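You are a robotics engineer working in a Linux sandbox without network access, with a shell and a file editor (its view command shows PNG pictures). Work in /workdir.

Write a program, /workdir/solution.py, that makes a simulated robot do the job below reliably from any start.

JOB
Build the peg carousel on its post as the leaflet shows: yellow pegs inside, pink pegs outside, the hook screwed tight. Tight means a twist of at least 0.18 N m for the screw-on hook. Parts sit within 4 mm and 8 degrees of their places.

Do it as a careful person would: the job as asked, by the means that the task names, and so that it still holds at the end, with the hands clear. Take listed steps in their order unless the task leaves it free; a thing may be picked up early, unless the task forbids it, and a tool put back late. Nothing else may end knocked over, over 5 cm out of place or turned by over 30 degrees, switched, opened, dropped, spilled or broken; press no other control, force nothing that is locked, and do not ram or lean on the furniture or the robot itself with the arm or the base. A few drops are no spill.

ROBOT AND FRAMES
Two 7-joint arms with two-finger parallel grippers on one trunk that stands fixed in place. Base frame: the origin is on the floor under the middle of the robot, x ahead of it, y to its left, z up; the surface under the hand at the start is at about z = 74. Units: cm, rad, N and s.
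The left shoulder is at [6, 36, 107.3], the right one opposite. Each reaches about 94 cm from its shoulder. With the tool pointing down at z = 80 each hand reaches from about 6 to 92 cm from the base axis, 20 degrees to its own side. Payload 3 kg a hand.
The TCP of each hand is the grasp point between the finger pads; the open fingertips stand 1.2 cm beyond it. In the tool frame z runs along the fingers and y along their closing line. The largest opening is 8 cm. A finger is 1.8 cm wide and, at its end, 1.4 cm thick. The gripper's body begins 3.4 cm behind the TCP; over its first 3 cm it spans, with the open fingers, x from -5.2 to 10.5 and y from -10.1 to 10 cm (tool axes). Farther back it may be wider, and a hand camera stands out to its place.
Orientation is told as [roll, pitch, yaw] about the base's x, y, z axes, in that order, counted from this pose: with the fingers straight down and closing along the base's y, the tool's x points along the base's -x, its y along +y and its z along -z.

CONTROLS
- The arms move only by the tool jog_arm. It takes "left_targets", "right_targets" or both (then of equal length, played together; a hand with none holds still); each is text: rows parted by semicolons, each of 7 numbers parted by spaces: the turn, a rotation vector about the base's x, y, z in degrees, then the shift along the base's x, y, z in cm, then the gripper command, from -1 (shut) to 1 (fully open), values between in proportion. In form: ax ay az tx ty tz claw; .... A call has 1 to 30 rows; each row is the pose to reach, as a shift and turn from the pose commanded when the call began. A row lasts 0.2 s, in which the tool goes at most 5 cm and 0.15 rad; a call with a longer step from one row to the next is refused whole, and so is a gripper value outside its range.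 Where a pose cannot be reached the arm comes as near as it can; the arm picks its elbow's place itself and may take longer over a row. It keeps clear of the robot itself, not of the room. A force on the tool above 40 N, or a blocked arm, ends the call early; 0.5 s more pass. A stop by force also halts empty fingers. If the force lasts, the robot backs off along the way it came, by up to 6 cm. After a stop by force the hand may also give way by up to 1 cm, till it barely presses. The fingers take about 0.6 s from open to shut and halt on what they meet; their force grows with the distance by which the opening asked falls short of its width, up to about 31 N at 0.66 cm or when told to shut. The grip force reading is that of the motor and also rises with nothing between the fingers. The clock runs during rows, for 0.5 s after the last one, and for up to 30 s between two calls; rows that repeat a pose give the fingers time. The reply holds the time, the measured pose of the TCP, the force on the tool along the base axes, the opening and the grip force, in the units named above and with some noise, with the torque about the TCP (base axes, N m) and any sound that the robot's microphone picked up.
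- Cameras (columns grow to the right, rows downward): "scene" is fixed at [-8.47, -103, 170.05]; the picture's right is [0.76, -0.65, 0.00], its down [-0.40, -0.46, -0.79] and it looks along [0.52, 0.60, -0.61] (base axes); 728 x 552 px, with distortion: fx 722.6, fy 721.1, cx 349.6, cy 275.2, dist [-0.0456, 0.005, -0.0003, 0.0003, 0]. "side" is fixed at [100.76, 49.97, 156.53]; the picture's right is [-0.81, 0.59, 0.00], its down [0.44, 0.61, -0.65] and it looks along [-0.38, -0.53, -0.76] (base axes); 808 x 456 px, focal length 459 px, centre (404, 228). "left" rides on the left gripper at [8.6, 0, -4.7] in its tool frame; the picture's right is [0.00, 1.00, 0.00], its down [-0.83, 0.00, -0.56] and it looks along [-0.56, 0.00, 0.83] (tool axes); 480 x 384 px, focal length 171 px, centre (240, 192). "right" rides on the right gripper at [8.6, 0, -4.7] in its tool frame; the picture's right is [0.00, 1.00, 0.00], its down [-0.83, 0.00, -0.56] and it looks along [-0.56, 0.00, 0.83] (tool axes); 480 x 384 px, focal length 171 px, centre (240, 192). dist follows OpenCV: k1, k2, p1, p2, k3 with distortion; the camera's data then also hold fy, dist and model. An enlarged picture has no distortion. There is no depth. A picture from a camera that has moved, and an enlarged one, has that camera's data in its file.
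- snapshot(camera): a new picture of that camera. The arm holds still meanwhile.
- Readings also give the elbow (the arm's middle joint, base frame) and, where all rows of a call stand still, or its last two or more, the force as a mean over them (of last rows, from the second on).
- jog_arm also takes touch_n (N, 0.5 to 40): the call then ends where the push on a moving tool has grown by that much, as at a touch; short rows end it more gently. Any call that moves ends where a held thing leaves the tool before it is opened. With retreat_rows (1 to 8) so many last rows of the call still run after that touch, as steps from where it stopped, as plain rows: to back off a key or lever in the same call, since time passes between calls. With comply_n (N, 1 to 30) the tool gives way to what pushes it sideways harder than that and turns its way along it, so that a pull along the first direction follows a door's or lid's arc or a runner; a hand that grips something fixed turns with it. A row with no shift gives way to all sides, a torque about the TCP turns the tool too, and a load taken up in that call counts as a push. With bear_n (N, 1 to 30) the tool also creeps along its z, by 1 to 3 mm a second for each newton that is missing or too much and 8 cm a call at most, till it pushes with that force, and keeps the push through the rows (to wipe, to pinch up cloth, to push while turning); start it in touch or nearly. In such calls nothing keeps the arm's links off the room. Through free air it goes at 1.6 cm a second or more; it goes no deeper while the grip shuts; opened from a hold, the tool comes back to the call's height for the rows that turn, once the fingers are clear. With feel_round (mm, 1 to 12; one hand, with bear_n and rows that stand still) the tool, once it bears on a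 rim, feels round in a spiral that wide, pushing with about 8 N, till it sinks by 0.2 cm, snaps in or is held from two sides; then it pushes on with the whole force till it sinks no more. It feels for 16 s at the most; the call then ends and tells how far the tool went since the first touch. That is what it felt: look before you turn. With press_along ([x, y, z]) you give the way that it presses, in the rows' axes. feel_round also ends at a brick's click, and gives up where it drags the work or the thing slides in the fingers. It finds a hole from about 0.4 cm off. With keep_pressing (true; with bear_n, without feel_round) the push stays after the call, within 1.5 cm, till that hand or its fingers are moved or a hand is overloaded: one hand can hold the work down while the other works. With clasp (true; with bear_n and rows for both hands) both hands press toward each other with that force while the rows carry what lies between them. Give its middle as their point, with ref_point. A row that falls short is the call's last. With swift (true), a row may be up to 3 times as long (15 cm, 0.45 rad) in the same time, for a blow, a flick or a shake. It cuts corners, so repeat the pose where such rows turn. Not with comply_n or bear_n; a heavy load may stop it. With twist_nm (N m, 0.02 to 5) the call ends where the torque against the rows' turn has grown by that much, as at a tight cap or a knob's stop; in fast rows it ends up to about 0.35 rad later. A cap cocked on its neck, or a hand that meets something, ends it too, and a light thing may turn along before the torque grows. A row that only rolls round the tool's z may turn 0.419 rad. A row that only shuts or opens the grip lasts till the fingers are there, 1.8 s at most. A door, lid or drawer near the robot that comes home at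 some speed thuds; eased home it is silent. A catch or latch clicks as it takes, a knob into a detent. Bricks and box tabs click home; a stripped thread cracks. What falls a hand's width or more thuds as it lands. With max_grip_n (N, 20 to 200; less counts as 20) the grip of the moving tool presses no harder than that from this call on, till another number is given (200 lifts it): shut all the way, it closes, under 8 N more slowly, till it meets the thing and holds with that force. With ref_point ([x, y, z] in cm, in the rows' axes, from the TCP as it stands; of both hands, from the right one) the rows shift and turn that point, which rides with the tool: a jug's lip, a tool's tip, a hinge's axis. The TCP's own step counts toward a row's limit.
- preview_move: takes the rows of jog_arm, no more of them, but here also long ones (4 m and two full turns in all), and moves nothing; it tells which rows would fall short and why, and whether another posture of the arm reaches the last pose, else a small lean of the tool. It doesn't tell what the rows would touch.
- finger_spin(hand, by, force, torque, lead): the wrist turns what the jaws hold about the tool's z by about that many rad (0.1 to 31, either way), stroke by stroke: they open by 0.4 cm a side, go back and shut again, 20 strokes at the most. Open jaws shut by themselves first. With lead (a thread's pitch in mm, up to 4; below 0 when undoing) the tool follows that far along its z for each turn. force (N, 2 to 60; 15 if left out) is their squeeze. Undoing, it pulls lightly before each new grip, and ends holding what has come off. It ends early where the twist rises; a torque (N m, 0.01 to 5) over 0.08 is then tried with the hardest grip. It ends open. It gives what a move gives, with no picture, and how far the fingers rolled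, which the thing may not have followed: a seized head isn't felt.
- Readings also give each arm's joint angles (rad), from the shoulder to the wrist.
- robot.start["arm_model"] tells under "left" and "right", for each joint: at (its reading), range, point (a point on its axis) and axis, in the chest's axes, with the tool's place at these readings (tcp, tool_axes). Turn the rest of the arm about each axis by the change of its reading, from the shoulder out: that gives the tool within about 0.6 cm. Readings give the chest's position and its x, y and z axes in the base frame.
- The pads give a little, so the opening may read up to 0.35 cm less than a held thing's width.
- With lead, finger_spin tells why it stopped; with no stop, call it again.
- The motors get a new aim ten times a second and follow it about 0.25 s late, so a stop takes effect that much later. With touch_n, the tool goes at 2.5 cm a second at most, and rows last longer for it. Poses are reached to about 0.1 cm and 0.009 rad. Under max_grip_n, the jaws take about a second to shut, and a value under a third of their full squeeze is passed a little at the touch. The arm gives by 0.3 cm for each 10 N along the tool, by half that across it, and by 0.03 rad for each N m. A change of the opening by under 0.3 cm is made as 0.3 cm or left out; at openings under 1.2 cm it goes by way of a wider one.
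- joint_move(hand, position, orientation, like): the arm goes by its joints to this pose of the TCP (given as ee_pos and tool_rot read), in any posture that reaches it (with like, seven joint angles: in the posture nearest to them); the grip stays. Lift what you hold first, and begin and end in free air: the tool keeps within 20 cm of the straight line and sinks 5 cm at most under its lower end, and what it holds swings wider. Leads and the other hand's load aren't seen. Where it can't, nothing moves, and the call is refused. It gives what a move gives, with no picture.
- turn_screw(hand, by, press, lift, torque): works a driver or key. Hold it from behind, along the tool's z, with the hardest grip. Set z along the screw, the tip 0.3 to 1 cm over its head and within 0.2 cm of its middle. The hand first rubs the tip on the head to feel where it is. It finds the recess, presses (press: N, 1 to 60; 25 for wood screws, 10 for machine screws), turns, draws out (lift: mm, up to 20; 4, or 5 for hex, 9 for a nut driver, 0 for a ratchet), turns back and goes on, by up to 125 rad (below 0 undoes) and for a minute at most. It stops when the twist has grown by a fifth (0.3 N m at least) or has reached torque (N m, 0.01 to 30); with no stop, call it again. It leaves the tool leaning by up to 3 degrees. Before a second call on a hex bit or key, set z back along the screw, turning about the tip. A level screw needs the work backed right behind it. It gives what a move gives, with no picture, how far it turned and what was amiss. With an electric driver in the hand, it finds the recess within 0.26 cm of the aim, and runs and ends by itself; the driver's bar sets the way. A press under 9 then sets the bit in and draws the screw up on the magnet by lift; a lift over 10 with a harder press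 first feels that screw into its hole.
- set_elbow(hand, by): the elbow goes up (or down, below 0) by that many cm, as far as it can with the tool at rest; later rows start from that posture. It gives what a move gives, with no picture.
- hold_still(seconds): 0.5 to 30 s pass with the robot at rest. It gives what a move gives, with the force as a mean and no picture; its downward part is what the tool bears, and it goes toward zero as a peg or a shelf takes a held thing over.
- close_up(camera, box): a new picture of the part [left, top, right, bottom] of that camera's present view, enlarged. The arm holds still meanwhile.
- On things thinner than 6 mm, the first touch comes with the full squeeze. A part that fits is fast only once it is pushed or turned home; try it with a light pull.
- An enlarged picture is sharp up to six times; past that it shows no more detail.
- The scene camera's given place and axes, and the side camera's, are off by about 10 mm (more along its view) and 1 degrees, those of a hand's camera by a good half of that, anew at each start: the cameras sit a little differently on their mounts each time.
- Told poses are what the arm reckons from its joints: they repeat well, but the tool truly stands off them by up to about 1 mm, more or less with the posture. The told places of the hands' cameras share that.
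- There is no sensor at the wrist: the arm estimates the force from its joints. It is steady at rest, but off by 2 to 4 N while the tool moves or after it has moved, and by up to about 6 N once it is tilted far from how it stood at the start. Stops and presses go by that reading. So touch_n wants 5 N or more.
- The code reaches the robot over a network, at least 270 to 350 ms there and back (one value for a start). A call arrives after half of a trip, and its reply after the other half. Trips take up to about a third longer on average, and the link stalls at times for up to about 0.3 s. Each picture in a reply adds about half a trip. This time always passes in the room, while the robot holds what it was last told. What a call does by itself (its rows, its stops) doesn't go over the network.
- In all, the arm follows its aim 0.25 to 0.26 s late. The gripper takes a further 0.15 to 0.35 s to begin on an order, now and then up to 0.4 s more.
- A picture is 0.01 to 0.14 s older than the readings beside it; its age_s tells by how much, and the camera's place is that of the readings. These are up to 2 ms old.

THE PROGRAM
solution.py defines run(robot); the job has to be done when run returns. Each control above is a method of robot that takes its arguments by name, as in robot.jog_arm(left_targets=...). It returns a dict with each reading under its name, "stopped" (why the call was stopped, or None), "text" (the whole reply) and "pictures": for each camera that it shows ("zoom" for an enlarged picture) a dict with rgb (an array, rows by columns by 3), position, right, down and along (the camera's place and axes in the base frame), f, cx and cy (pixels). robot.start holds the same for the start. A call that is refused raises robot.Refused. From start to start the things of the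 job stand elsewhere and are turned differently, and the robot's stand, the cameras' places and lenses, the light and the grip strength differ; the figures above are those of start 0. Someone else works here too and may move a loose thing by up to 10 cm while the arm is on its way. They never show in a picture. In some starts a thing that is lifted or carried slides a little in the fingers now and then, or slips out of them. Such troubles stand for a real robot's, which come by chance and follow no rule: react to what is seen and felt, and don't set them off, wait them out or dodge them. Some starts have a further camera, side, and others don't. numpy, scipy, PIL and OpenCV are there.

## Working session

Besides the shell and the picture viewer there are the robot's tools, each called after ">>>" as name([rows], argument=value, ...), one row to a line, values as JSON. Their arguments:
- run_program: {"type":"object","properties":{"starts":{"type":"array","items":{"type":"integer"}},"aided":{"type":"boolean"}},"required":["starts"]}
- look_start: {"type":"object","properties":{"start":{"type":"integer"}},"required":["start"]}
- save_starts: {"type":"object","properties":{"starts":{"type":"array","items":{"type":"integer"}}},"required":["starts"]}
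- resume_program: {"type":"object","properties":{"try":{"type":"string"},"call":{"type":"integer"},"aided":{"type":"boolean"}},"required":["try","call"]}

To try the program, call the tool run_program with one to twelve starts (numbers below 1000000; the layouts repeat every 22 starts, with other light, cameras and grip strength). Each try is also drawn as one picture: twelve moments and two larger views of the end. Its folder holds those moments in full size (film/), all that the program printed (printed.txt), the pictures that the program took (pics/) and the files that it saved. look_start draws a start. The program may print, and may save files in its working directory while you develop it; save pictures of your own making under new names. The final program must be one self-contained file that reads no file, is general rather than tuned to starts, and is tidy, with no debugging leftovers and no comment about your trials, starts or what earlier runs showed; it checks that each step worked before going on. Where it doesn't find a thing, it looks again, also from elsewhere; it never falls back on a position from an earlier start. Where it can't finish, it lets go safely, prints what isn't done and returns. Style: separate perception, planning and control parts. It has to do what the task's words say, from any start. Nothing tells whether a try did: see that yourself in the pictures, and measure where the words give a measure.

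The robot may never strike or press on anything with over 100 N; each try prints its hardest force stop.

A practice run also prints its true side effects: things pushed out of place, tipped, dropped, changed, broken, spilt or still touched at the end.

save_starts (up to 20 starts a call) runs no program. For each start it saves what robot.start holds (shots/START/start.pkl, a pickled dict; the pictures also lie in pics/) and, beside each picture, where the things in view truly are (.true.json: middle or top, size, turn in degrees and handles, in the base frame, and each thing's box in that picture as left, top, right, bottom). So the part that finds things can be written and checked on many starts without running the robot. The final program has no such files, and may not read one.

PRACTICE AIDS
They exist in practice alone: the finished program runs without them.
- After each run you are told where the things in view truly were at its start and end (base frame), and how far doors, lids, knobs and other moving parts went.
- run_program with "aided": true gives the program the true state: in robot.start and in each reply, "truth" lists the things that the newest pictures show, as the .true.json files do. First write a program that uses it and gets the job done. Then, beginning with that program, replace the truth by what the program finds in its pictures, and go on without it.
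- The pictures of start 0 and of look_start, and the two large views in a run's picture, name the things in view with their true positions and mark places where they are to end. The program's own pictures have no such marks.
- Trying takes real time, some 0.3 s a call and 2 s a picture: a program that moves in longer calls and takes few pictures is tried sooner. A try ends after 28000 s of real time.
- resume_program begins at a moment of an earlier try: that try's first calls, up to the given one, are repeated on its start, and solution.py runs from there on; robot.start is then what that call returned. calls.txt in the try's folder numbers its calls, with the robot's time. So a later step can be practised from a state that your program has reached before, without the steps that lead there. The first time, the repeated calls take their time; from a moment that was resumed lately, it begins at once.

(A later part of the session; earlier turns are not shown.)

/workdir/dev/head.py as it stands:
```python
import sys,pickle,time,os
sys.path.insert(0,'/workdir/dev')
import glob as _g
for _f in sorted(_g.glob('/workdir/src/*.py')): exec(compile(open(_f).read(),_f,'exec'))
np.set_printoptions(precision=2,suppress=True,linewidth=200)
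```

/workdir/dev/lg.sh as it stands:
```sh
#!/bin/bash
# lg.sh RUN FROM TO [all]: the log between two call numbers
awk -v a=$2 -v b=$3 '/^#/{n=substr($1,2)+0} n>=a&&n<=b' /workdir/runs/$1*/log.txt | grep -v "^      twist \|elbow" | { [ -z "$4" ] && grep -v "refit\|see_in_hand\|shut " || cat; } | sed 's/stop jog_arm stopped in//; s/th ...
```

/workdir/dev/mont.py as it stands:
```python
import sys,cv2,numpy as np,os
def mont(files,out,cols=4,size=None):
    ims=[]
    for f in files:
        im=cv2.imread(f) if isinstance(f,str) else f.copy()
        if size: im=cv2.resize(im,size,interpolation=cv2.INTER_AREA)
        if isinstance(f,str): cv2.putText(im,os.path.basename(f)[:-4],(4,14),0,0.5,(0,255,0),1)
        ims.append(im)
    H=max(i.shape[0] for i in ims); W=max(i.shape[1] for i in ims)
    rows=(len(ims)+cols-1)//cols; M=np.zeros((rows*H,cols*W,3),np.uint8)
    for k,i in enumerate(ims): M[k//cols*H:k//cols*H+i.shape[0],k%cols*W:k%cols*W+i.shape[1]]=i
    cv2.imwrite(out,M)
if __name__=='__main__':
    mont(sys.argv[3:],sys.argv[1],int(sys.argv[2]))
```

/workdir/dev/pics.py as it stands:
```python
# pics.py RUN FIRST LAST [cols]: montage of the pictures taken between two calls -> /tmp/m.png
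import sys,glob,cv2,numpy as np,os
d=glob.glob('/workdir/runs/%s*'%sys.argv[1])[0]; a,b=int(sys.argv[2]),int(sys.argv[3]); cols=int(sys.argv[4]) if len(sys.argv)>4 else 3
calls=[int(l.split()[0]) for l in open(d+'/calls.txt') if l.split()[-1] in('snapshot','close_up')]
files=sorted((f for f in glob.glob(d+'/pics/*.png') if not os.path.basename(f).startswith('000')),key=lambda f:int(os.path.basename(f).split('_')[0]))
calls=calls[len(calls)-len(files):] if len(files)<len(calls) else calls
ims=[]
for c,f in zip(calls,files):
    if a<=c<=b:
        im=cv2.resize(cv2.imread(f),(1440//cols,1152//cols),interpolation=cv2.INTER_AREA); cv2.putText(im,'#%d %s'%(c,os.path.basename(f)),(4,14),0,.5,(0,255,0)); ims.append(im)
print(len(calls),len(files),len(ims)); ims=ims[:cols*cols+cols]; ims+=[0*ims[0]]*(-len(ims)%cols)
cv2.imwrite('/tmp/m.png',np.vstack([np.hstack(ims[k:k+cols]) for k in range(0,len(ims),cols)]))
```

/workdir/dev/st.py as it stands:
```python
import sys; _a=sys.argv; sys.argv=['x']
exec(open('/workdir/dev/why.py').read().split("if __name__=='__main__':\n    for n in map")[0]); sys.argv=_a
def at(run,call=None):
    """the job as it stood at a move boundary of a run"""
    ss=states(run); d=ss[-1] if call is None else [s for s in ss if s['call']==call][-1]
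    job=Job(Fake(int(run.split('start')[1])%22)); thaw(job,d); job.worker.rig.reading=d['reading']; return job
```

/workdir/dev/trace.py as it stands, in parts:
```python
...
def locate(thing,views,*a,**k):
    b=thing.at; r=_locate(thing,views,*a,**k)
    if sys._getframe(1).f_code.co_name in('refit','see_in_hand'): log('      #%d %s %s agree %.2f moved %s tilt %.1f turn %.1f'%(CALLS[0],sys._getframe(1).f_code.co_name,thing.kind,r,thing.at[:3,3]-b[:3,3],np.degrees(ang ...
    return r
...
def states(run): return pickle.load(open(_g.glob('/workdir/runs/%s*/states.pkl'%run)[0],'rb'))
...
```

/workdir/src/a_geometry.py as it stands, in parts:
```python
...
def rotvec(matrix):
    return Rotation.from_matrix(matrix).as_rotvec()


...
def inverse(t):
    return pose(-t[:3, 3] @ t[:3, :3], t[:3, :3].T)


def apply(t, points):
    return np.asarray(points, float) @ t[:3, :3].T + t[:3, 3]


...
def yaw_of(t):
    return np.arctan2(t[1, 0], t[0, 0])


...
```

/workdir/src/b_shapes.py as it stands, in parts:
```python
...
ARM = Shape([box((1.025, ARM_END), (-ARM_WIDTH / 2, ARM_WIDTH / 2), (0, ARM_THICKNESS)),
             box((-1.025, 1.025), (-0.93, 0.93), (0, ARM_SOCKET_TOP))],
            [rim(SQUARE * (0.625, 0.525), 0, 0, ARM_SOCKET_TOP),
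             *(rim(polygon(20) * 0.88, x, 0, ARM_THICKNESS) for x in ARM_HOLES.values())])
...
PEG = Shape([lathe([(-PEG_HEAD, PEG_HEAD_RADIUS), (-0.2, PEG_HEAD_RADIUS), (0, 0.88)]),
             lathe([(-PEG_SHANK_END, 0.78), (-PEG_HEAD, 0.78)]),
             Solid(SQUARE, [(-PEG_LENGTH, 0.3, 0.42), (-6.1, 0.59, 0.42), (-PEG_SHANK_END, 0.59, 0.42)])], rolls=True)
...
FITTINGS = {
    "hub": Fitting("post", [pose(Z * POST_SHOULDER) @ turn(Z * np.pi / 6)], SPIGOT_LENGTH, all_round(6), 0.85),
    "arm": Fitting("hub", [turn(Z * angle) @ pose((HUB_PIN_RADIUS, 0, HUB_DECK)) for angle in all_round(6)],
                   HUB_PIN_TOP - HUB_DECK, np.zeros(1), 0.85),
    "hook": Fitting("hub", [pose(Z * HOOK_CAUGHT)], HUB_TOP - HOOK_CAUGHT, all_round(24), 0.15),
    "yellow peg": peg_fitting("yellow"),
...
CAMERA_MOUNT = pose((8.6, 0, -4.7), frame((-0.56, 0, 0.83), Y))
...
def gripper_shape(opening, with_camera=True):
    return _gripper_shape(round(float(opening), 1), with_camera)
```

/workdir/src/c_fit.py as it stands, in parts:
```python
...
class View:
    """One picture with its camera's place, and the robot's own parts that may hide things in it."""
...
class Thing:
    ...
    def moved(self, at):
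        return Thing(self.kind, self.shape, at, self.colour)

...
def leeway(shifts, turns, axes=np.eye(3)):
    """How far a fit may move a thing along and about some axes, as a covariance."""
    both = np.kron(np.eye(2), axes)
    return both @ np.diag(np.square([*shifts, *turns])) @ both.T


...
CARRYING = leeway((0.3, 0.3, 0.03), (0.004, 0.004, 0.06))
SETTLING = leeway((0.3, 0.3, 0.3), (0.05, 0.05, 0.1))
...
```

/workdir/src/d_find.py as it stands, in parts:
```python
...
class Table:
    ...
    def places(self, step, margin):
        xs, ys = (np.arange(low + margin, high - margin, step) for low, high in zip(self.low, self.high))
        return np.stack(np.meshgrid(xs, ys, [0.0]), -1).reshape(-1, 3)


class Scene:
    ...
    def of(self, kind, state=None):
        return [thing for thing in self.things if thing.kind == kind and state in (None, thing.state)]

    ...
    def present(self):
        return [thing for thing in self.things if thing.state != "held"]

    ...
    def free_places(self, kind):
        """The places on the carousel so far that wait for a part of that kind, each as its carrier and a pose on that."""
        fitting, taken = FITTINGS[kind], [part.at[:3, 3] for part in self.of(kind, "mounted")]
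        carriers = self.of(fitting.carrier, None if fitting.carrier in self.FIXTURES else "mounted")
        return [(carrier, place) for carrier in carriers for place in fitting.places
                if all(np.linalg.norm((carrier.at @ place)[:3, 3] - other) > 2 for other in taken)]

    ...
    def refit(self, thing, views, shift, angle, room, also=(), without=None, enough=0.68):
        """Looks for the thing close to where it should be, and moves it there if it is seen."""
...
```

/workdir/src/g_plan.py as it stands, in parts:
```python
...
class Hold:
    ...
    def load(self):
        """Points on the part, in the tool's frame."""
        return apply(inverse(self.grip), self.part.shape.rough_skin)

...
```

```bash
cd /workdir; dev/lg.sh 034_start37 526 600 all | cut -c1-170 | head -50; python3 dev/pics.py 034_start37 556 590 3
```

```text
#527 t987 pick right arm site(5.5, 0, 0.6) [ 45.86 -65.57 75.52] tilt15 open4.5 cost0.27
 #530 refit arm agree 0.73 moved [0.07 0.11 0.01] tilt 2.7 turn 2.7
 shut 2.70 force 21.5 [ 2. -0.7 2.4]
 #535 see_in_hand arm agree 1.00 moved [ 0.02 -0.04 1.49] tilt 7.9 turn 7.9
#535 t999 put_down right arm site(5.5, 0, 0.6) [ 48.25 -63.24 75.68] tilt23 open4.1 cost0.03
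 #538 see_in_hand arm agree 1.00 moved [-0.07 0.09 -0.01] tilt 0.6 turn 0.6
 #540 row 1 (right hand): touch ([48.4, -63.2, 76.0], [-0.0, -0.0, 2.0])
 #545 refit arm agree 0.78 moved [-0.04 -0.2 0.23] tilt 3.9 turn 4.0
#545 t1015 pick right arm site(4, 0, 0.6) [ 49.41 -64. 76.4 ] tilt0 open4.5 cost0.05
 #548 refit arm agree 0.83 moved [ 0.17 -0.02 0.14] tilt 3.8 turn 3.8
 shut 2.67 force 21.7 [1.5 0.5 0.2]
 #553 see_in_hand arm agree 0.81 moved [-0.06 0.01 -0.11] tilt 0.4 turn 0.4
#553 t1026 mount on hub [ 36.47 -33.37 86.74] tilt9 cost2.20
 #556 see_in_hand arm agree 0.82 moved [ 0.07 0.01 -0.02] tilt 0.2 turn 0.2
 #558 see_in_hand arm agree 0.85 moved [ 0.03 0.08 -0.06] tilt 0.8 turn 0.8
 #560 row 1 (right hand): touch ([36.4, -33.4, 90.6], [2.0, 0.0, 2.0])
 #562 see_in_hand arm agree 0.86 moved [-0.04 -0.03 0.09] tilt 1.0 turn 1.0
 #563 row 2 (right hand): it sank and bears again, or is held from two sides; ([36.3, -33.8, 87.8], [3.0, 0.0, 5.0])
 #565 see_in_hand arm agree 0.92 moved [0.04 0.04 0.33] tilt 4.2 turn 4.2
 #569 refit arm agree 0.81 moved [0.12 0.07 0.09] tilt 3.3 turn 3.3
 #569 refit arm agree 0.54 moved [-0.05 -0.14 -0.01] tilt 1.2 turn 2.6
 #572 refit arm agree 0.74 moved [-0.12 0.19 -0.07] tilt 0.6 turn 0.7
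 #572 refit arm agree 0.50 moved [-0.16 0.01 -0.03] tilt 1.5 turn 1.5
#572 t1062 press_home Thing(kind='arm', shape=<<run_path>.Shap [ 39.87 -31.6 85.4 ]
 shut 0.00 force 17.3 [0.2 0.3 0.3]
 #583 refit arm agree 0.78 moved [ 0.07 -0.22 0.1 ] tilt 1.0 turn 1.1
 #583 refit arm agree 0.49 moved [-0.1 -0.21 0.03] tilt 0.8 turn 1.8
 !! the arm isn't seen in its place
#583 t1086 search
#590 t1102 pick left yellow peg site(0, 0, -2.75) [71.01 26.48 75.62] tilt15 open3.4 cost0.19
 #595 refit yellow peg agree 0.99 moved [ 0. -0.03 -0.1 ] tilt 0.1 turn 0.1
 shut 1.41 force 22.0 [ 0. -0.2 1.4]
 #600 see_in_hand yellow peg agree 0.96 moved [-0.02 -0.11 0.01] tilt 0.2 turn 0.5
#600 t1136 hand_over to right [0. 0. 0.05] [64.61 -0.18 87.54]
 #608 see_in_hand yellow peg agree 0.90 moved [ 0.09 0.14 -0.12] tilt 1.5 turn 5.2
 shut 2.10 force 21.8 [ 1.9 1.2 -0.5]
 #616 see_in_hand yellow peg agree 0.88 moved [0.19 0.29 0.05] tilt 2.3 turn 6.8
157 157 8
```

View /tmp/m.png

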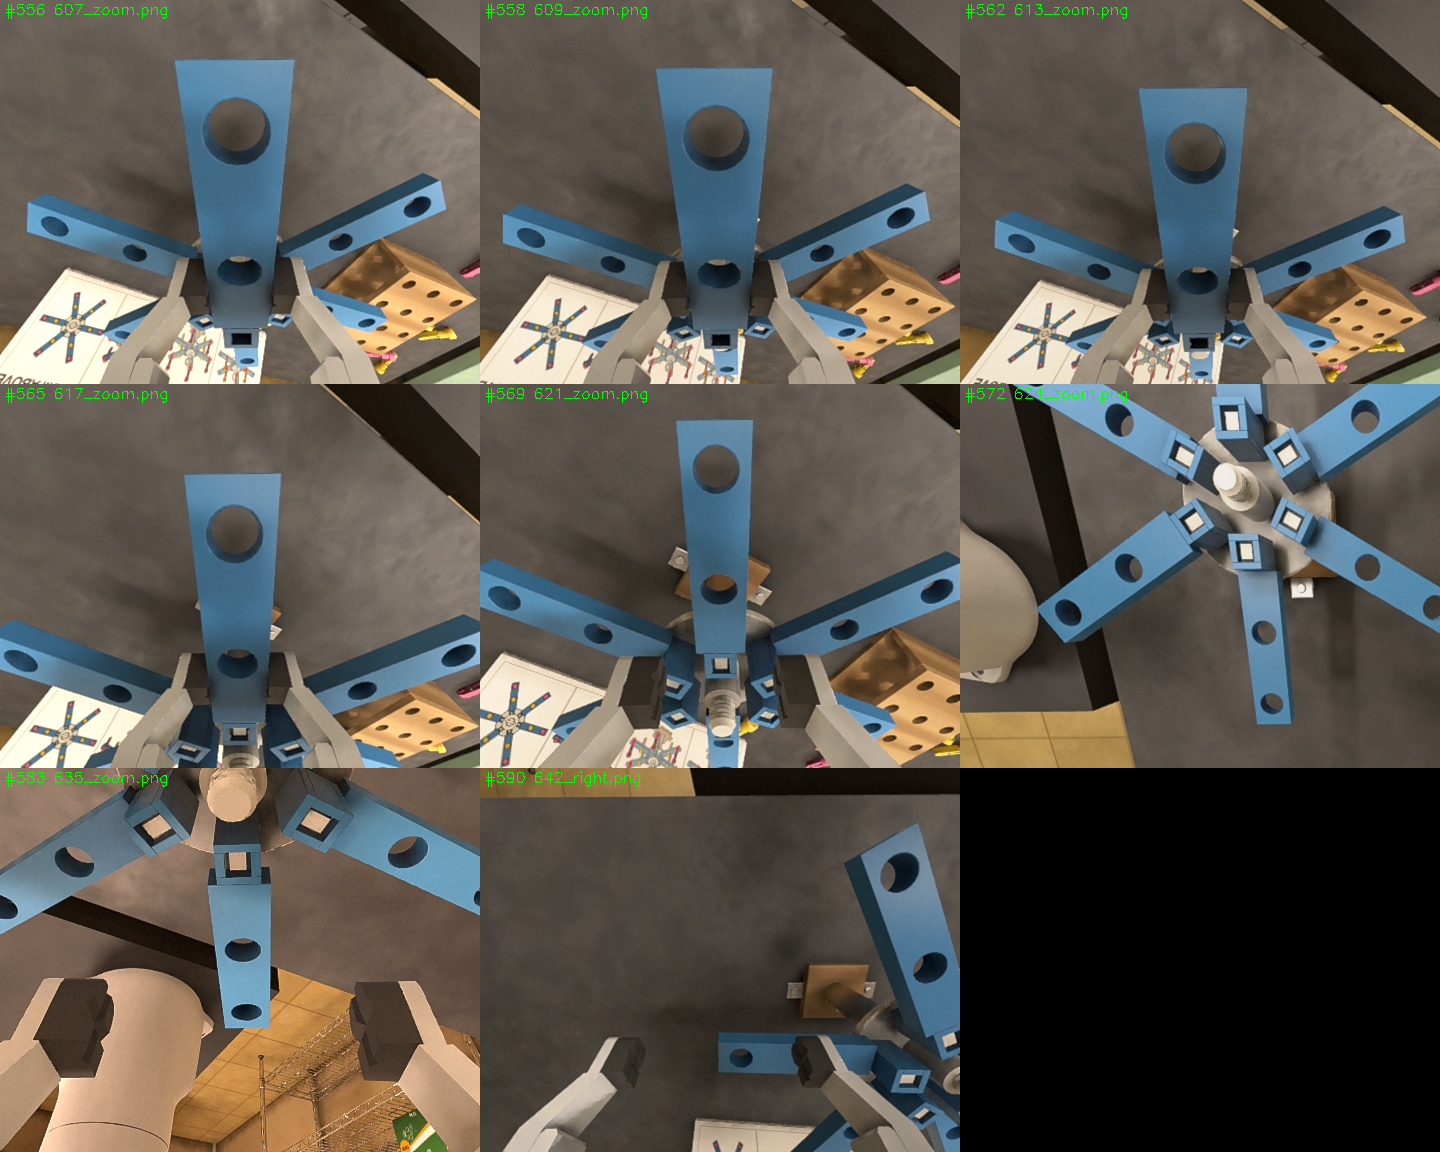

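```bash
cd /workdir; cat > /tmp/a.py <<'E'
exec(open('/workdir/dev/st.py').read())
def show(job,kinds_=None):
    for t in job.scene.things:
        if kinds_ is None or t.kind in kinds_: print(' ',t.kind,t.state,np.round(t.at[:3,3],2),'z-axis',np.round(t.at[:3,2],2),'yaw %.1f'%np.degrees(np.arctan2(t.at[1,0],t.at[0,0])))
print([s['call'] for s in states('034_start37')][-40:])
for c in (553,583,590,None):
  try:
    job=at('034_start37',c); print(c); show(job,('arm','hub','post'))
  except Exception as e: print(c,e)
print(job.scene.table.low,job.scene.table.high)
E
python3 /tmp/a.py;  python3 dev/pics.py 034_start37 505 548 3; cat dev/tri.py | head -30
```

```text
[361, 369, 382, 390, 402, 412, 424, 434, 443, 451, 486, 498, 508, 516, 527, 535, 545, 553, 583, 590, 600, 616, 623, 626, 626, 637, 646, 654, 663, 663, 663, 663, 663, 663, 663, 663, 663, 663, 663, 666]
553
  post loose [ 42.99 -30.12  73.99] z-axis [-0.  0.  1.] yaw -179.8
  hub mounted [ 42.91 -29.98  82.44] z-axis [ 0.02 -0.    1.  ] yaw -152.5
  arm mounted [ 46.14 -28.15  85.23] z-axis [0.03 0.01 1.  ] yaw 30.2
  arm mounted [ 43.07 -26.42  85.34] z-axis [0.02 0.05 1.  ] yaw 90.0
  arm mounted [ 46.12 -31.72  85.25] z-axis [0.03 0.01 1.  ] yaw -29.9
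  arm mounted [ 39.81 -28.23  85.55] z-axis [0.03 0.   1.  ] yaw 148.3
  arm mounted [ 43.1  -33.41  85.36] z-axis [ 0.03 -0.03  1.  ] yaw -89.4
  arm held [ 52.98 -66.08  82.48] z-axis [-0.11  0.07  0.99] yaw 149.7
583
  post loose [ 42.99 -30.12  73.99] z-axis [-0.  0.  1.] yaw -179.8
  hub mounted [ 42.91 -29.98  82.44] z-axis [ 0.02 -0.    1.  ] yaw -152.5
  arm mounted [ 46.14 -28.15  85.23] z-axis [0.03 0.01 1.  ] yaw 30.2
  arm mounted [ 43.07 -26.42  85.34] z-axis [0.02 0.05 1.  ] yaw 90.0
  arm mounted [ 46.12 -31.72  85.25] z-axis [0.03 0.01 1.  ] yaw -29.9
  arm mounted [ 39.81 -28.23  85.55] z-axis [0.03 0.   1.  ] yaw 148.3
  arm mounted [ 43.1  -33.41  85.36] z-axis [ 0.03 -0.03  1.  ] yaw -89.4
590
  post loose [ 42.99 -30.12  73.99] z-axis [-0.  0.  1.] yaw -179.8
  hub mounted [ 42.91 -29.98  82.44] z-axis [ 0.02 -0.    1.  ] yaw -152.5
  arm mounted [ 46.14 -28.15  85.23] z-axis [0.03 0.01 1.  ] yaw 30.2
  arm mounted [ 43.07 -26.42  85.34] z-axis [0.02 0.05 1.  ] yaw 90.0
  arm mounted [ 46.12 -31.72  85.25] z-axis [0.03 0.01 1.  ] yaw -29.9
  arm mounted [ 39.81 -28.23  85.55] z-axis [0.03 0.   1.  ] yaw 148.3
  arm mounted [ 43.1  -33.41  85.36] z-axis [ 0.03 -0.03  1.  ] yaw -89.4
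  arm loose [ 27.3  -30.43  75.35] z-axis [-0.52  0.86  0.01] yaw 31.2
None
  post loose [ 42.99 -30.12  73.99] z-axis [-0.  0.  1.] yaw -179.8
  hub mounted [ 42.91 -29.98  82.44] z-axis [ 0.02 -0.    1.  ] yaw -152.5
  arm mounted [ 46.14 -28.15  85.23] z-axis [0.03 0.01 1.  ] yaw 30.2
  arm mounted [ 43.07 -26.42  85.34] z-axis [0.02 0.05 1.  ] yaw 90.0
  arm mounted [ 46.12 -31.72  85.25] z-axis [0.03 0.01 1.  ] yaw -29.9
  arm mounted [ 39.81 -28.23  85.55] z-axis [0.03 0.   1.  ] yaw 148.3
  arm mounted [ 43.1  -33.41  85.36] z-axis [ 0.03 -0.03  1.  ] yaw -89.4
  arm loose [ 27.18 -30.44  75.3 ] z-axis [-0.51  0.86  0.01] yaw 30.9
[  24. -100.] [93. 39.]
157 157 11
import json,numpy as np,cv2
def load(run,n,name='zoom'):
    import glob
    f=glob.glob(f'/workdir/runs/{run:03d}_*/pics/{n:03d}_{name}.json')[0]
    d={k:np.array(v) if isinstance(v,list) else v for k,v in json.load(open(f)).items()}
    d['rgb']=cv2.imread(f[:-5]+'.png')[...,::-1].copy(); return d
def ray(d,u,v):
    r=d['along']+d['right']*(u-d['cx'])/d['f']+d['down']*(v-d['cy'])/d['f']; return d['position'],r/np.linalg.norm(r)
def tri(obs):
    A=np.zeros((3,3));b=np.zeros(3)
    for d,u,v in obs:
        o,r=ray(d,u,v);P=np.eye(3)-np.outer(r,r);A+=P;b+=P@o
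    return np.linalg.solve(A,b)
def onz(d,u,v,z):
    o,r=ray(d,u,v); return o+r*(z-o[2])/r[2]
```

View /tmp/m.png

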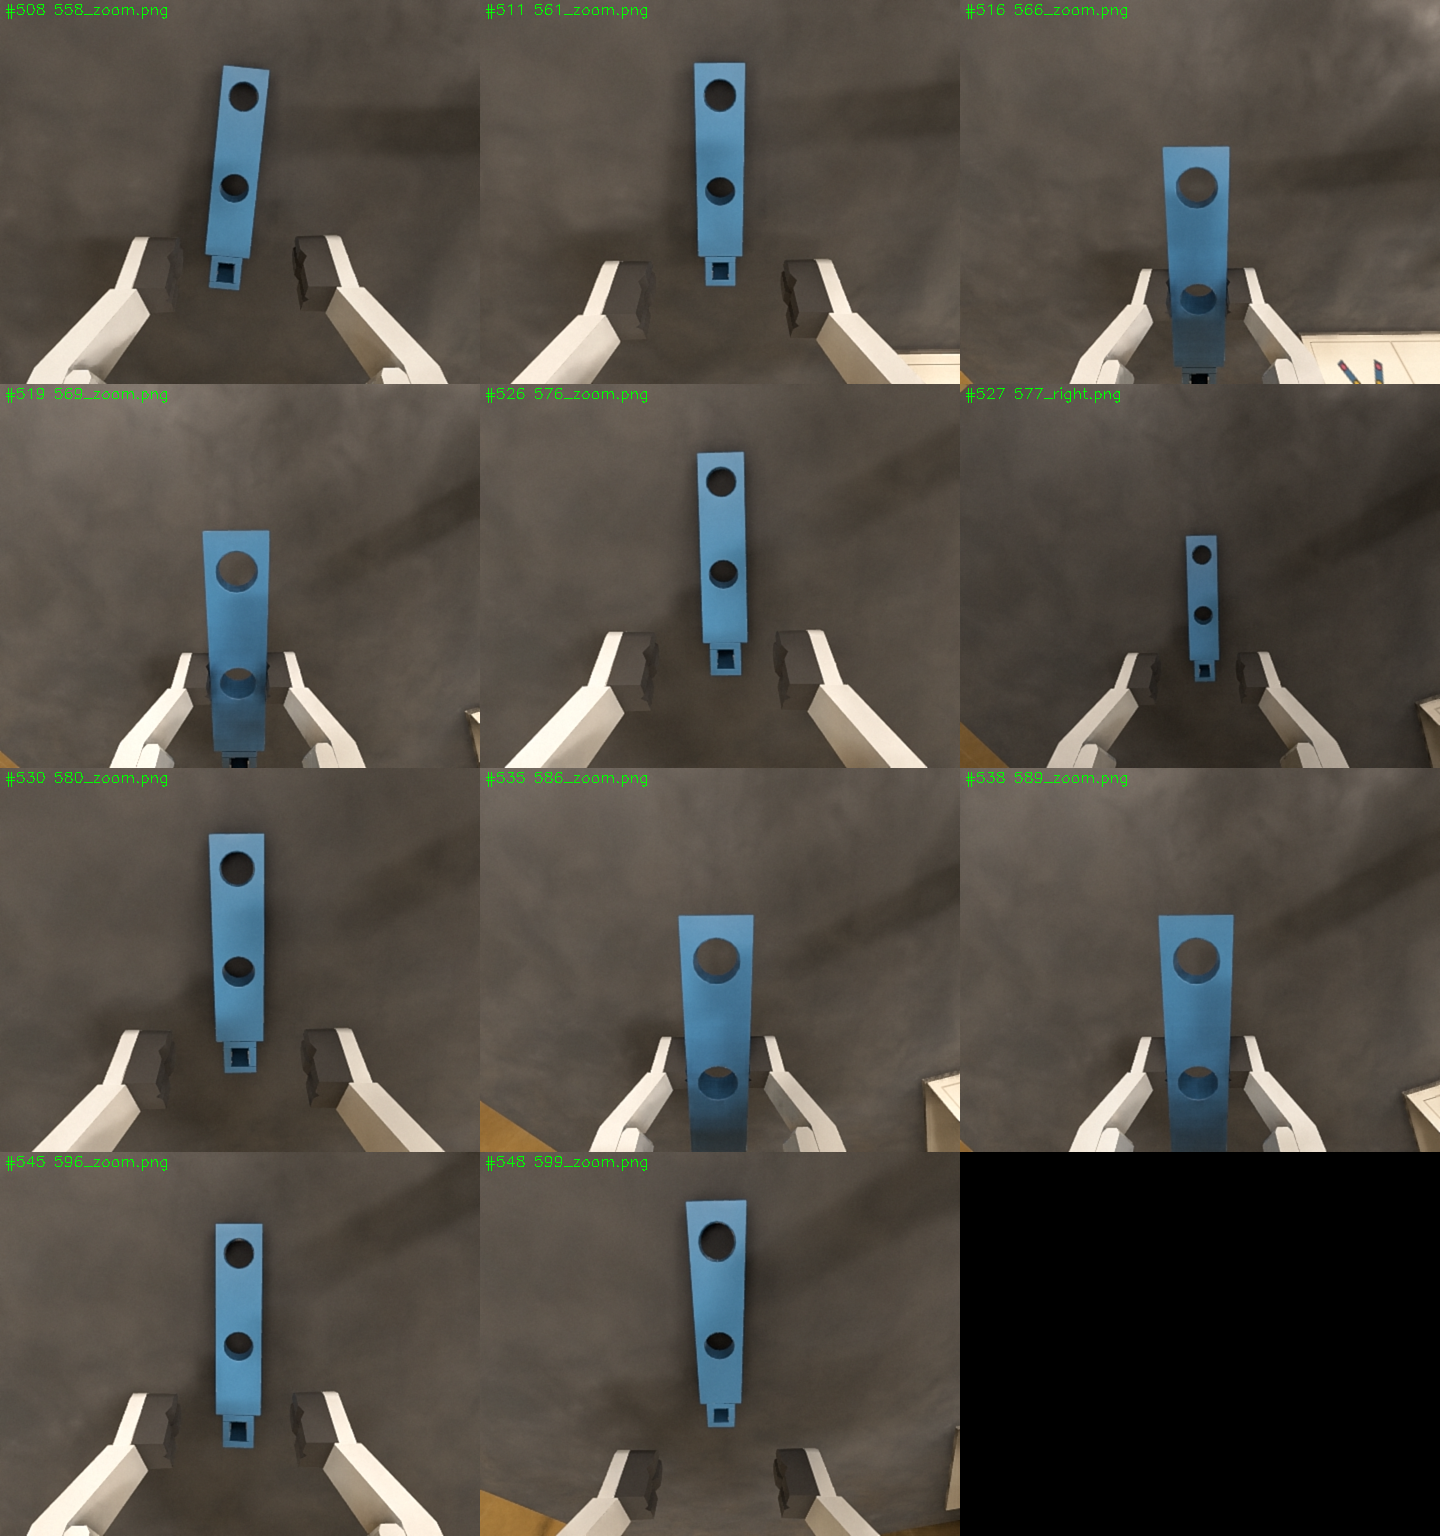

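```bash
cd /workdir; cat dev/trace.py | head -120; cat dev/x.py | head -60
```

```text
# dev wrapper: logs the skills' calls, and dumps the state before each move
import functools,traceback,copy
np.set_printoptions(precision=2,suppress=True,linewidth=200); LOG=[]; T0=time.time()
def log(*a):
    line=' '.join(str(x) for x in a); LOG.append(line); open('log.txt','a').write(line+'\n')
CALLS=[0]
class Counted:
    def __init__(s,r): s._r=r; s.start=r.start; s.Refused=r.Refused
    def __getattr__(s,n):
        f=getattr(s._r,n)
        def g(**k):
            CALLS[0]+=1; r=f(**k)
            if r.get('stopped'): log('      #%d stop'%CALLS[0],n,r['stopped'][:130],*[(np.round(r[h+'_ee_pos'],1).tolist(),np.round(r[h+'_wrist_force']).tolist()) for h in HANDS if h+'_targets' in k])
            if n=='set_elbow': log('      elbow',k['hand'],round(k['by'],1),np.round(r[k['hand']+'_elbow']).tolist(),np.round(r[k['hand']+'_joint angles'],1).tolist())
            if n=='preview_move' and 'short' in r['text']: log('      preview',r['text'][:260])
            for key in r:
                if 'sound' in key or 'hear' in key: log('      sound',r[key])
            return r
        return g
def brief(x):
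    if isinstance(x,Pick): return '%s %s site%s %s tilt%.0f open%.1f cost%.2f'%(x.hold.hand,x.hold.part.kind,x.hold.site.point,x.tool[:3,3],np.degrees(angle_between(x.tool[:3,2],-Z)),x.opening,x.cost)
    if isinstance(x,Push): return '%s %s %s from %s by %s tilt%.0f cost%.2f'%(x.hand,x.part.kind,x.part.middle,x.tool[:3,3],x.stroke,np.degrees(angle_between(x.tool[:3,2],-Z)),x.cost)
    if isinstance(x,Seat): return 'on %s %s tilt%.0f cost%.2f'%(x.carrier.kind,x.tool[:3,3],np.degrees(angle_between(x.tool[:3,2],-Z)),x.cost)
    if isinstance(x,Hold): return 'to %s %s'%(x.hand,x.grip[:3,3])
    if isinstance(x,np.ndarray) and x.shape==(4,4): return str(x[:3,3])
    return str(x)[:40]
def traced(cls,name):
    f=getattr(cls,name)
    def g(self,*a,**k):
        log('#%d t%.0f r%.0f'%(CALLS[0],self.rig.reading['t'],time.time()-T0),name,*[brief(x) for x in a])
        try: return f(self,*a,**k)
        except Trouble as e: log('   !!',e); raise
    setattr(cls,name,g)
for _n in ('survey','search','pick','push','put_down','hand_over','mount','screw_hook','inspect','turn_carousel','press_home'): traced(Worker,_n)
_locate=locate; DETAIL=[False]
def locate(thing,views,*a,**k):
    b=thing.at; r=_locate(thing,views,*a,**k)
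    if sys._getframe(1).f_code.co_name in('refit','see_in_hand'): log('      #%d %s %s agree %.2f moved %s tilt %.1f turn %.1f'%(CALLS[0],sys._getframe(1).f_code.co_name,thing.kind,r,thing.at[:3,3]-b[:3,3],np.degrees(angle_between(thing.at[:3,2],b[:3,2])),np.degrees(gap(thing.at,b)[1])))
    return r
_tw=Worker.twist_held
def _twist(self,h):
    o=self.rig.opening(h); r=_tw(self,h); log('      twist %.2f yaw %.0f z %.2f open %.2f'%(r,np.degrees(self.rig.reading[h+'_tool_rot'][2]),self.rig.tool(h)[2,3],o)); return r
Worker.twist_held=_twist
_top=Scene.twist_on_post
def _top2(self):
    r=_top(self); hub=self.the("post").at@FITTINGS["hub"].places[0]
    log('      twist_on_post %.1f'%np.degrees(r),[round(float(np.degrees(np.angle(complex(*apply(inverse(hub)@a.at,X*10.8)[:2])**6))/6),1) for a in self.of('arm')]); return r
Scene.twist_on_post=_top2
_shut=Rig.shut
def _shut2(self,h):
    r=_shut(self,h)
    if sys._getframe(1).f_code.co_name!='grip_ring': log('      shut %.2f force %.1f'%(r,self.reading[h+'_finger_force']),self.force(h))
    return r
Rig.shut=_shut2
def freeze(job):
    w=job.worker; S=w.scene
    return dict(call=CALLS[0],things=[(t.kind,t.at.copy(),t.state) for t in S.things],table=S.table and (S.table.low,S.table.high),cams={h:(c.correction,c.grey) for h,c in w.rig.cameras.items()},claws=dict(w.rig.claws),
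      hold=w.hold and (w.hold.hand,S.things.index(w.hold.part),SITES[w.hold.part.shape].index(w.hold.site),w.hold.grip.copy(),w.hold.unsure),flags={k:getattr(job,k) for k in('surveyed','tight','trued','checked','purpose')},last=w.last_seen,
      reading={k:v for k,v in w.rig.reading.items() if k!='pictures'})
def thaw(job,d):
    w=job.worker; S=w.scene
    S.things=[Thing(k,kinds()[k].shape,at.copy(),kinds()[k].colour,state=st) for k,at,st in d['things']]
    S.table=Table.__new__(Table); S.table.low,S.table.high=d['table']
    for h,(c,g) in d['cams'].items(): w.rig.cameras[h].correction,w.rig.cameras[h].grey=c,g
    w.rig.claws=dict(d['claws']); w.last_seen=d['last']; job.__dict__.update(d['flags'])
    if d['hold']: h,i,s,g,u=d['hold']; p=S.things[i]; w.hold=Hold(h,p,SITES[p.shape][s],g,u)
STATES=[]
_nm=Job.next_move
class Halt(BaseException): pass
STOP=[lambda job:False]
def _next(self):
    STATES.append(freeze(self)); pickle.dump(STATES,open('states.pkl','wb'))
    if STOP[0](self): raise Halt
    try: return _nm(self)
    except (Trouble,Halt): raise
    except Exception: log('   !! BUG',traceback.format_exc()[-700:]); raise
Job.next_move=_next
def states(run): return pickle.load(open(_g.glob('/workdir/runs/%s*/states.pkl'%run)[0],'rb'))
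def dev_run(robot,resume=None):
    if resume: robot.start['pictures']=Fake(0).start['pictures']
    job=Job(Counted(robot))
    if resume: d=[s for s in states(resume[0]) if s['call']==resume[1]][-1]; thaw(job,d); CALLS[0]=d['call']
    try: job.do(); job.wind_up()
    except Halt: pass
    except Exception: print(traceback.format_exc()[-900:])
    STATES.append(freeze(job)); pickle.dump(STATES,open('states.pkl','wb'))
    print('undone',job.undone()[:2],'real %.0f s'%(time.time()-T0))
    return job
exec(open('/workdir/dev/head.py').read())
def start0(robot):
    if not robot.start.get('pictures') or 'left' not in robot.start['pictures']: robot.start['pictures']=pickle.load(open('/workdir/shots/0/start.pkl','rb'))['pictures']
    rig=Rig(robot)
    for h in HANDS:
        if rig.reading[h+'_finger_force']>10: rig.claws[h]=-1
    rig.cameras['left']=Camera(pose((-0.466,0.091,-0.272),rot(np.radians([0.081,-0.16,0.334]))),np.array([56.,56,53]))
    rig.cameras['right']=Camera(pose((0.43,-0.48,-0.87),rot(np.radians([0.28,0.53,0.29]))),np.array([58.,56,52]))
    return rig
def down(p,yaw=0,pitch=0): return pose(p,rot(Z*yaw)@rot(Y*pitch)@FINGERS_DOWN)
def go(rig,h,T):
    q,c=rig.chains[h].best_postures(T,rig.joints(h)); ok=False
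    try: ok=rig.swing(h,T,q[0])
    except Trouble:
        q0=rig.joints(h); print('refused dq',q[0]-q0); m=(q0+q[0])/2; rig.swing(h,rig.chains[h].forward(m)[2][0],m); ok=rig.swing(h,T,q[0])
    if not ok: print('swing failed',h,c,rig.reading['text'][:300])
def st(rig,h,tag=''):
    r=rig.reading; print(tag,h,rig.tool(h)[:3,3],'F',rig.force(h),'T',np.array(r[h+'_ft_torque']),'op',r[h+'_opening'],r[h+'_finger_force'],r['stopped'])
from tri import load
from mont import mont
def draw(view,things,others=(),reach=0.15):
    im=view.rgb[...,::-1].copy()
    for t in things:
        e=measure_edges(t,view,reach,[o for o in (*things,*others) if o is not t])
        if e is None: continue
        for p,w,o in zip(view.project(e.points)[0],e.weight,e.offset):
            cv2.circle(im,(int((p[0]-.5)*16),int((p[1]-.5)*16)),16,(0,255,0) if w>.2 and abs(o)<.05 else (0,0,255),-1,cv2.LINE_AA,4)
    return im
CL=lambda:Camera(pose((-0.466,0.091,-0.272),rot(np.radians([0.081,-0.16,0.334]))),np.array([56.,56,53]))
CR=lambda:Camera(pose((0.43,-0.48,-0.87),rot(np.radians([0.28,0.53,0.29]))),np.array([58.,56,52]))
def inhand(rig,h,K,g,tag=''):
    t=rig.tool(h); v=rig.view(h,apply(t@g,K.shape.middle),6.5); res=[]
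    for a in np.arange(-.3,.31,.06):
      for dz in(-.4,0,.4):
        k=Thing(K.kind,K.shape,t@pose((0,0,dz))@turn(Y*a)@g,None); fit([k],[v],looseness(.5,.5,.1,.1),reaches=(.25,.15,.1)); res.append((edge_agreement(k,[v]),k))
    e,k=max(res,key=lambda r:r[0]); d=inverse(t)@k.at; print(tag,'%.2f'%e,d[:3,3],d[:3,2],apply(d,(0,0,7.1)),rig.opening(h)); return d
def outline(view,things,scale=1.5,others=(),label=False):
    im=cv2.resize(view.rgb[...,::-1].copy(),None,fx=scale,fy=scale,interpolation=cv2.INTER_CUBIC)
    for t in things:
        i,p,_,_=edges_in_view(t,view,[o for o in (*things,*others) if o is not t])
        for u in view.project(p)[0]*scale: im[int(u[1]),int(u[0])]=(0,255,0)
    return im
class Fake:
    def __init__(s,n): s.start=pickle.load(open(f'/workdir/shots/{n}/start.pkl','rb'))
def survey_views(n):
    rig=Rig(Fake(n)); out=[]
    for a,h,p,b in pickle.load(open('/workdir/data/survey_%d.pkl'%n,'rb')):
        v=View(p,rig.cameras[h],[Thing('gripper',gripper_shape(8,False),b[0]),Thing('gripper',gripper_shape(8),b[1])]); v.tag=a; v.hand=h; out.append(v)
        if a=='station': rig.cameras[h].grey=table_grey(v)
    return rig,out
def truth(n):
    import json,glob
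    th={}
    for f in glob.glob(f'/workdir/shots/{n}/pics/*.true.json'):
        for t in json.load(open(f))['things']: th[(t['name'],*t['centre'])]=t
    return list(th.values())
def perceive(n,verbose=True):
    rig,vs=survey_views(n); wide=vs[:4]; t0=time.time()
    S=Scene(); S.table=Table(wide); S.discover(wide,S.FIXTURES,1)
    S.calibrate(vs,list(rig.cameras.values())); S.discover(vs)
```

```bash
cd /workdir; cat src/h_control.py; cat src/a_geometry.py | sed -n 1,120p
```

```text
# ======================================================================================================================
# Control: the calls to the robot
# ======================================================================================================================

class Trouble(Exception):
    """A step went wrong; it may be tried again."""


class Rig:
    """The robot's controls, in terms of poses."""

    def __init__(self, robot):
        self.robot = robot
        self.reading = robot.start
        chest = pose(self.reading["chest position"], np.transpose(self.reading["chest axes"]))
        self.chains = {hand: Chain(self.reading["arm_model"][hand], chest) for hand in HANDS}
        self.cameras = {hand: Camera() for hand in HANDS}
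        self.claws = {hand: self.claw_for(self.opening(hand)) for hand in HANDS}

    @staticmethod
    def claw_for(opening):
        return float(np.clip(2 * opening / MAX_OPENING - 1, -1, 1))

    def tool(self, hand):
        axes = Rotation.from_euler("xyz", self.reading[f"{hand}_tool_rot"]).as_matrix() @ FINGERS_DOWN
        return pose(self.reading[f"{hand}_ee_pos"], axes)

    def joints(self, hand):
        return np.array(self.reading[f"{hand}_joint angles"])

    def opening(self, hand):
        return self.reading[f"{hand}_opening"]

    def force(self, hand):
        return np.array(self.reading[f"{hand}_wrist_force"])

    def twist(self, hand):
        """The torque against a clockwise turn, taken at rest."""
        self.call("hold_still", seconds=0.5)
        return self.reading[f"{hand}_ft_torque"][2]

    def gripper(self, hand, with_camera=True):
        return Thing("gripper", gripper_shape(self.opening(hand), with_camera), self.tool(hand))

    @property
    def stopped(self):
        return self.reading["stopped"]

    def call(self, name, **given):
        try:
            self.reading = getattr(self.robot, name)(**given)
        except self.robot.Refused as refusal:
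            raise Trouble(f"{name} was refused: {refusal}") from None

    def rows(self, hand, path):
        start, turns = self.tool(hand), [np.zeros(3)]
        for at in path:
            short = rotvec(at[:3, :3] @ start[:3, :3].T)
            turns.append(min(short, short - 2 * np.pi * unit(short), key=lambda way: np.linalg.norm(way - turns[-1])))
        return [(*np.degrees(way), *(at[:3, 3] - start[:3, 3]), self.claws[hand]) for way, at in zip(turns[1:], path)]

    @staticmethod
    def targets(hand, rows):
        return {f"{hand}_targets": "; ".join(" ".join(f"{value:.3f}" for value in row) for row in rows)}

    def jog(self, hand, rows, **options):
        self.call("jog_arm", **self.targets(hand, rows), **options)

    def reached(self, hand, target):
        far, angle = gap(self.tool(hand), target)
        return not self.stopped and far < 0.5 and angle < 0.04

    def can_glide(self, hand, path):
        """Whether the arm can follow these poses from its present posture."""
        some = path[np.unique(np.linspace(0, len(path) - 1, 20).astype(int))]
        return "short" not in self.robot.preview_move(**self.targets(hand, self.rows(hand, some)))["text"]

    def glide(self, hand, *targets, step=3.5, swing=0.13, **options):
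        """Straight on through these tool poses. Tells whether the tool got to the last one."""
        path = evenly(steps_through([self.tool(hand), *targets], step / 4, swing / 4), self.tool(hand), step, swing)
        for first in range(0, len(path), 30):
            self.jog(hand, self.rows(hand, path[first:first + 30]), **options)
            if self.stopped:
                break
        return self.reached(hand, targets[-1])

    def swing(self, hand, target, posture):
        """By the joints to a tool pose. Tells whether the tool got there."""
        angles = Rotation.from_matrix(target[:3, :3] @ FINGERS_DOWN).as_euler("xyz")
        try:
            self.call("joint_move", hand=hand, position=target[:3, 3].tolist(), orientation=angles.tolist(),
                      like=posture.tolist())
        except Trouble:
            return False
        return self.reached(hand, target)

    def follow(self, hand, route):
        """Along a route, by the joints where the arm can't glide along it. Tells whether the tool got to its end."""
        path, postures = route.path, route.postures
        if not (route.plain and self.can_glide(hand, path)):
            return all(self.swing(hand, path[k], postures[k]) for k in milestones(postures))
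        if self.glide(hand, *path):
            self.mind_elbow(hand, postures[-1])
        return self.reached(hand, path[-1])

    def mind_elbow(self, hand, posture):
        """Raises the elbow if it has sunk away from where this posture has it."""
        now, planned = self.chains[hand].forward([self.joints(hand), posture])[1][:, 3]
        if np.linalg.norm(planned - now) > 6 and planned[2] > now[2] + 0.5:
            self.call("set_elbow", hand=hand, by=planned[2] - now[2])

    def set_opening(self, hand, opening):
        self.claws[hand] = self.claw_for(opening)
        self.jog(hand, [(0, 0, 0, 0, 0, 0, self.claws[hand])] * 2)

    def shut(self, hand):
        """Grips with full force and gives the opening that is left."""
        self.set_opening(hand, 0)
        return self.opening(hand)

    def view(self, hand, point=None, radius=None):
        """A picture from the hand's camera: the whole view, or the ball of that radius round a point enlarged."""
        if point is None:
            picture = self.robot.snapshot(camera=hand)["pictures"][hand]
        else:
            picture = self.robot.close_up(camera=hand, box=self.zoom_box(hand, point, radius))["pictures"]["zoom"]
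        return self.as_view(hand, picture)

    def as_view(self, hand, picture):
        return View(picture, self.cameras[hand], [self.gripper(hand, False), self.gripper(OTHER[hand])])

    def zoom_box(self, hand, point, radius):
        lens = self.robot.start["pictures"][hand]
        size = np.array(lens["rgb"].shape[1::-1])
        local = apply(inverse(self.tool(hand) @ CAMERA_MOUNT @ self.cameras[hand].correction), point)
        depth = max(local[2], 1.0)
        middle = local[:2] / depth * lens["f"] + (lens["cx"], lens["cy"])
        half = size / 2 * np.clip(2 * radius * lens["f"] * np.linalg.norm(local) / depth ** 2 / size[1], 1 / 6, 1)
        middle = np.clip(middle, half, size - half)
        return [int(round(value)) for value in (*(middle - half), *(middle + half))]
import itertools
from dataclasses import dataclass, field
from functools import cached_property, lru_cache

import cv2
import numpy as np
from scipy.linalg import block_diag
from scipy.optimize import least_squares
from scipy.spatial import cKDTree
from scipy.spatial.transform import Rotation

# ======================================================================================================================
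# Geometry: poses are 4 x 4 matrices in the base frame; lengths are in cm and angles in rad.
# ======================================================================================================================

X, Y, Z = np.eye(3)
FINGERS_DOWN = np.diag([-1.0, 1.0, -1.0])
HANDS = ("left", "right")
OTHER = {"left": "right", "right": "left"}


def unit(v):
    v = np.asarray(v, float)
    return v / (np.linalg.norm(v, axis=-1, keepdims=True) + 1e-12)


def rot(vector):
    return Rotation.from_rotvec(vector).as_matrix()


def rotvec(matrix):
    return Rotation.from_matrix(matrix).as_rotvec()


def pose(position=(0, 0, 0), axes=None):
    out = np.eye(4)
    out[:3, 3] = position
    if axes is not None:
        out[:3, :3] = axes
    return out


def turn(vector):
    return pose(axes=rot(vector))


def inverse(t):
    return pose(-t[:3, 3] @ t[:3, :3], t[:3, :3].T)


def apply(t, points):
    return np.asarray(points, float) @ t[:3, :3].T + t[:3, 3]


def shifted(t, by):
    return pose(t[:3, 3] + by, t[:3, :3])


def frame(z, x_hint):
    """Axes with the given z, and with x as near to the hint as can be."""
    z = unit(z)
    y = unit(np.cross(z, x_hint))
    return np.column_stack([np.cross(y, z), y, z])


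def spun(at, like):
    """The pose turned about its own z till it is as much like another as can be."""
    return pose(at[:3, 3], frame(at[:3, 2], like[:3, 0]))


def heading(angle):
    return np.array([np.cos(angle), np.sin(angle), 0.0])


def yaw_of(t):
    return np.arctan2(t[1, 0], t[0, 0])


def downward(position, yaw=0.0, pitch=0.0):
    """A tool pose with the fingers down; a pitch above 0 lifts the camera's side."""
    return pose(position, rot(Z * yaw) @ rot(Y * pitch) @ FINGERS_DOWN)


def angle_between(a, b):
    return np.arccos(np.clip(unit(a) @ unit(b), -1, 1))


def gap(a, b):
    """Distance and angle between two poses."""
    return np.linalg.norm(a[:3, 3] - b[:3, 3]), np.linalg.norm(rotvec(a[:3, :3] @ b[:3, :3].T))


def steps_through(poses, step, swing):
    """The way through some poses in straight pieces of at most `step` cm and `swing` rad, without the first pose."""
    path = []
    for a, b in zip(poses, poses[1:]):
        far, angle = gap(a, b)
        count = int(max(1, np.ceil(far / step), np.ceil(angle / swing)))
        path += [blend(a, b, (k + 1) / count) for k in range(count)]


def evenly(path, start, step, swing):
    """Those poses of a close-set path that lie just under `step` cm or `swing` rad apart, and its last."""
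    kept = [start]
    for before, at in zip(path, path[1:]):
        far, angle = gap(kept[-1], at)
        if far > step or angle > swing:
            kept.append(before)
    return [*kept[1:], path[-1]]


def blend(a, b, share):
    axes = rot(share * rotvec(b[:3, :3] @ a[:3, :3].T)) @ a[:3, :3]
    return pose(a[:3, 3] + share * (b[:3, 3] - a[:3, 3]), axes)


def lowest(poses, corners):
    """For each pose, the height of the lowest of these corners that ride with it."""
    return (poses[:, 2, :3] @ corners.T).min(1) + poses[:, 2, 3]
```

```bash
cd /workdir; cat >> dev/st.py <<'E'
def show(job,kinds_=None):
    for t in job.scene.things:
        if kinds_ is None or t.kind in kinds_: print(' ',t.kind,t.state,np.round(t.middle,2),'z-axis',np.round(t.at[:3,2],2),'yaw %.1f'%np.degrees(yaw_of(t.at)))
def pic(run,call,job,hand,opening=8.0):
    """the picture of that call as a View"""
    import glob,os,json
    d=glob.glob('/workdir/runs/%s*'%run)[0]
    calls=[int(l.split()[0]) for l in open(d+'/calls.txt') if l.split()[-1] in('snapshot','close_up')]
    files=sorted((f for f in glob.glob(d+'/pics/*.png') if not os.path.basename(f).startswith('000')),key=lambda f:int(os.path.basename(f).split('_')[0]))
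    f=dict(zip(calls[len(calls)-len(files):],files))[call]
    p={k:np.array(v) if isinstance(v,list) else v for k,v in json.load(open(f[:-4]+'.json')).items()}; p['rgb']=cv2.imread(f)[...,::-1].copy()
    v=View(p,job.worker.rig.cameras[hand],[])
    m=v.told@inverse(CAMERA_MOUNT); v.blockers=[Thing('gripper',gripper_shape(opening,False),m)]
    return v
E
cat > /tmp/a.py <<'E'
exec(open('/workdir/dev/st.py').read())
log=lambda *a:None
job=at('034_start35',887); S=job.scene
arm=[a for a in S.of('arm') if abs(np.degrees(yaw_of(a.at))-91)<3][0]
for c,h,o in((863,'left',2.0),(869,'left',3.6),(876,'left',8),(876,'right',8),(884,'left',4),(884,'right',4)):
    v=pic('034_start35',c,job,h,o); t=arm.moved(arm.at)
    peg=Thing('yellow peg',PEG,arm.at@FITTINGS['yellow peg'].places[0],'yellow')
    ok=S.refit(t,[v],0.8,0.1,CARRYING,without=arm,also=[peg]); print(c,h,ok,t.middle,np.degrees(yaw_of(t.at)),apply(t.at,(5.3,0,0)))
job=at('034_start37',583); S=job.scene
(hub,place),=S.free_places('arm'); goal=hub.at@place; print('goal',goal[:3,3],np.degrees(yaw_of(goal)),goal[:3,2])
for c,h,o in((569,'right',4.2),(572,'right',8),(572,'left',8),(583,'right',4),(583,'left',4)):
    v=pic('034_start37',c,job,h,o)
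    for room in (SETTLING,leeway((.3,.3,.3),(.15,.15,.15))):
      t=Thing('arm',ARM,goal,'blue'); a=locate(t,[v],0.8,0.15,room,S.present()); print(c,h,'%.2f'%a,t.at[:3,3]-goal[:3,3],np.degrees(rotvec(goal[:3,:3].T@t.at[:3,:3])))
E
python3 /tmp/a.py; grep -n "left_targets\|right_targets" runs/034_start35/calls.txt | head -2; head -3 runs/034_start35/calls.txt
```

```text
863 left False [62.73  9.21 86.75] 91.54234646224118 [62.74  8.78 85.35]
869 left False [62.73  9.21 86.75] 91.54234646224118 [62.74  8.78 85.35]
876 left False [62.73  9.21 86.75] 91.54234646224118 [62.74  8.78 85.35]
876 right False [62.73  9.21 86.75] 91.54234646224118 [62.74  8.78 85.35]
884 left False [62.73  9.21 86.75] 91.54234646224118 [62.74  8.78 85.35]
884 right False [62.73  9.21 86.75] 91.54234646224118 [62.74  8.78 85.35]
goal [ 39.87 -31.6   85.4 ] -152.4879551833873 [ 0.02 -0.    1.  ]
569 right 0.54 [-0.05 -0.14 -0.01] [-0.79 -0.87  2.27]
569 right 0.50 [ 0.03 -0.27 -0.  ] [2.76 0.05 3.09]
572 right 0.75 [-0.57  0.12  0.81] [-1.81  0.55  3.15]
572 right 0.75 [-0.58  0.13  0.8 ] [-1.9   0.4   3.23]
572 left 0.44 [-0.62 -0.13  0.13] [-1.38  0.88 -0.26]
572 left 0.45 [-0.67 -0.08  0.09] [-2.58  0.64  0.05]
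583 right 0.80 [-0.18 -0.18  0.56] [1.42 1.43 1.76]
583 right 0.80 [-0.17 -0.18  0.57] [1.67 1.45 1.76]
583 left 0.49 [-0.1  -0.21  0.03] [-0.31 -0.71  1.63]
583 left 0.50 [-0.11 -0.22  0.02] [-0.2  -0.79  1.64]
1 1.0 s preview_move
2 3.0 s jog_arm
3 3.5 s preview_move
```

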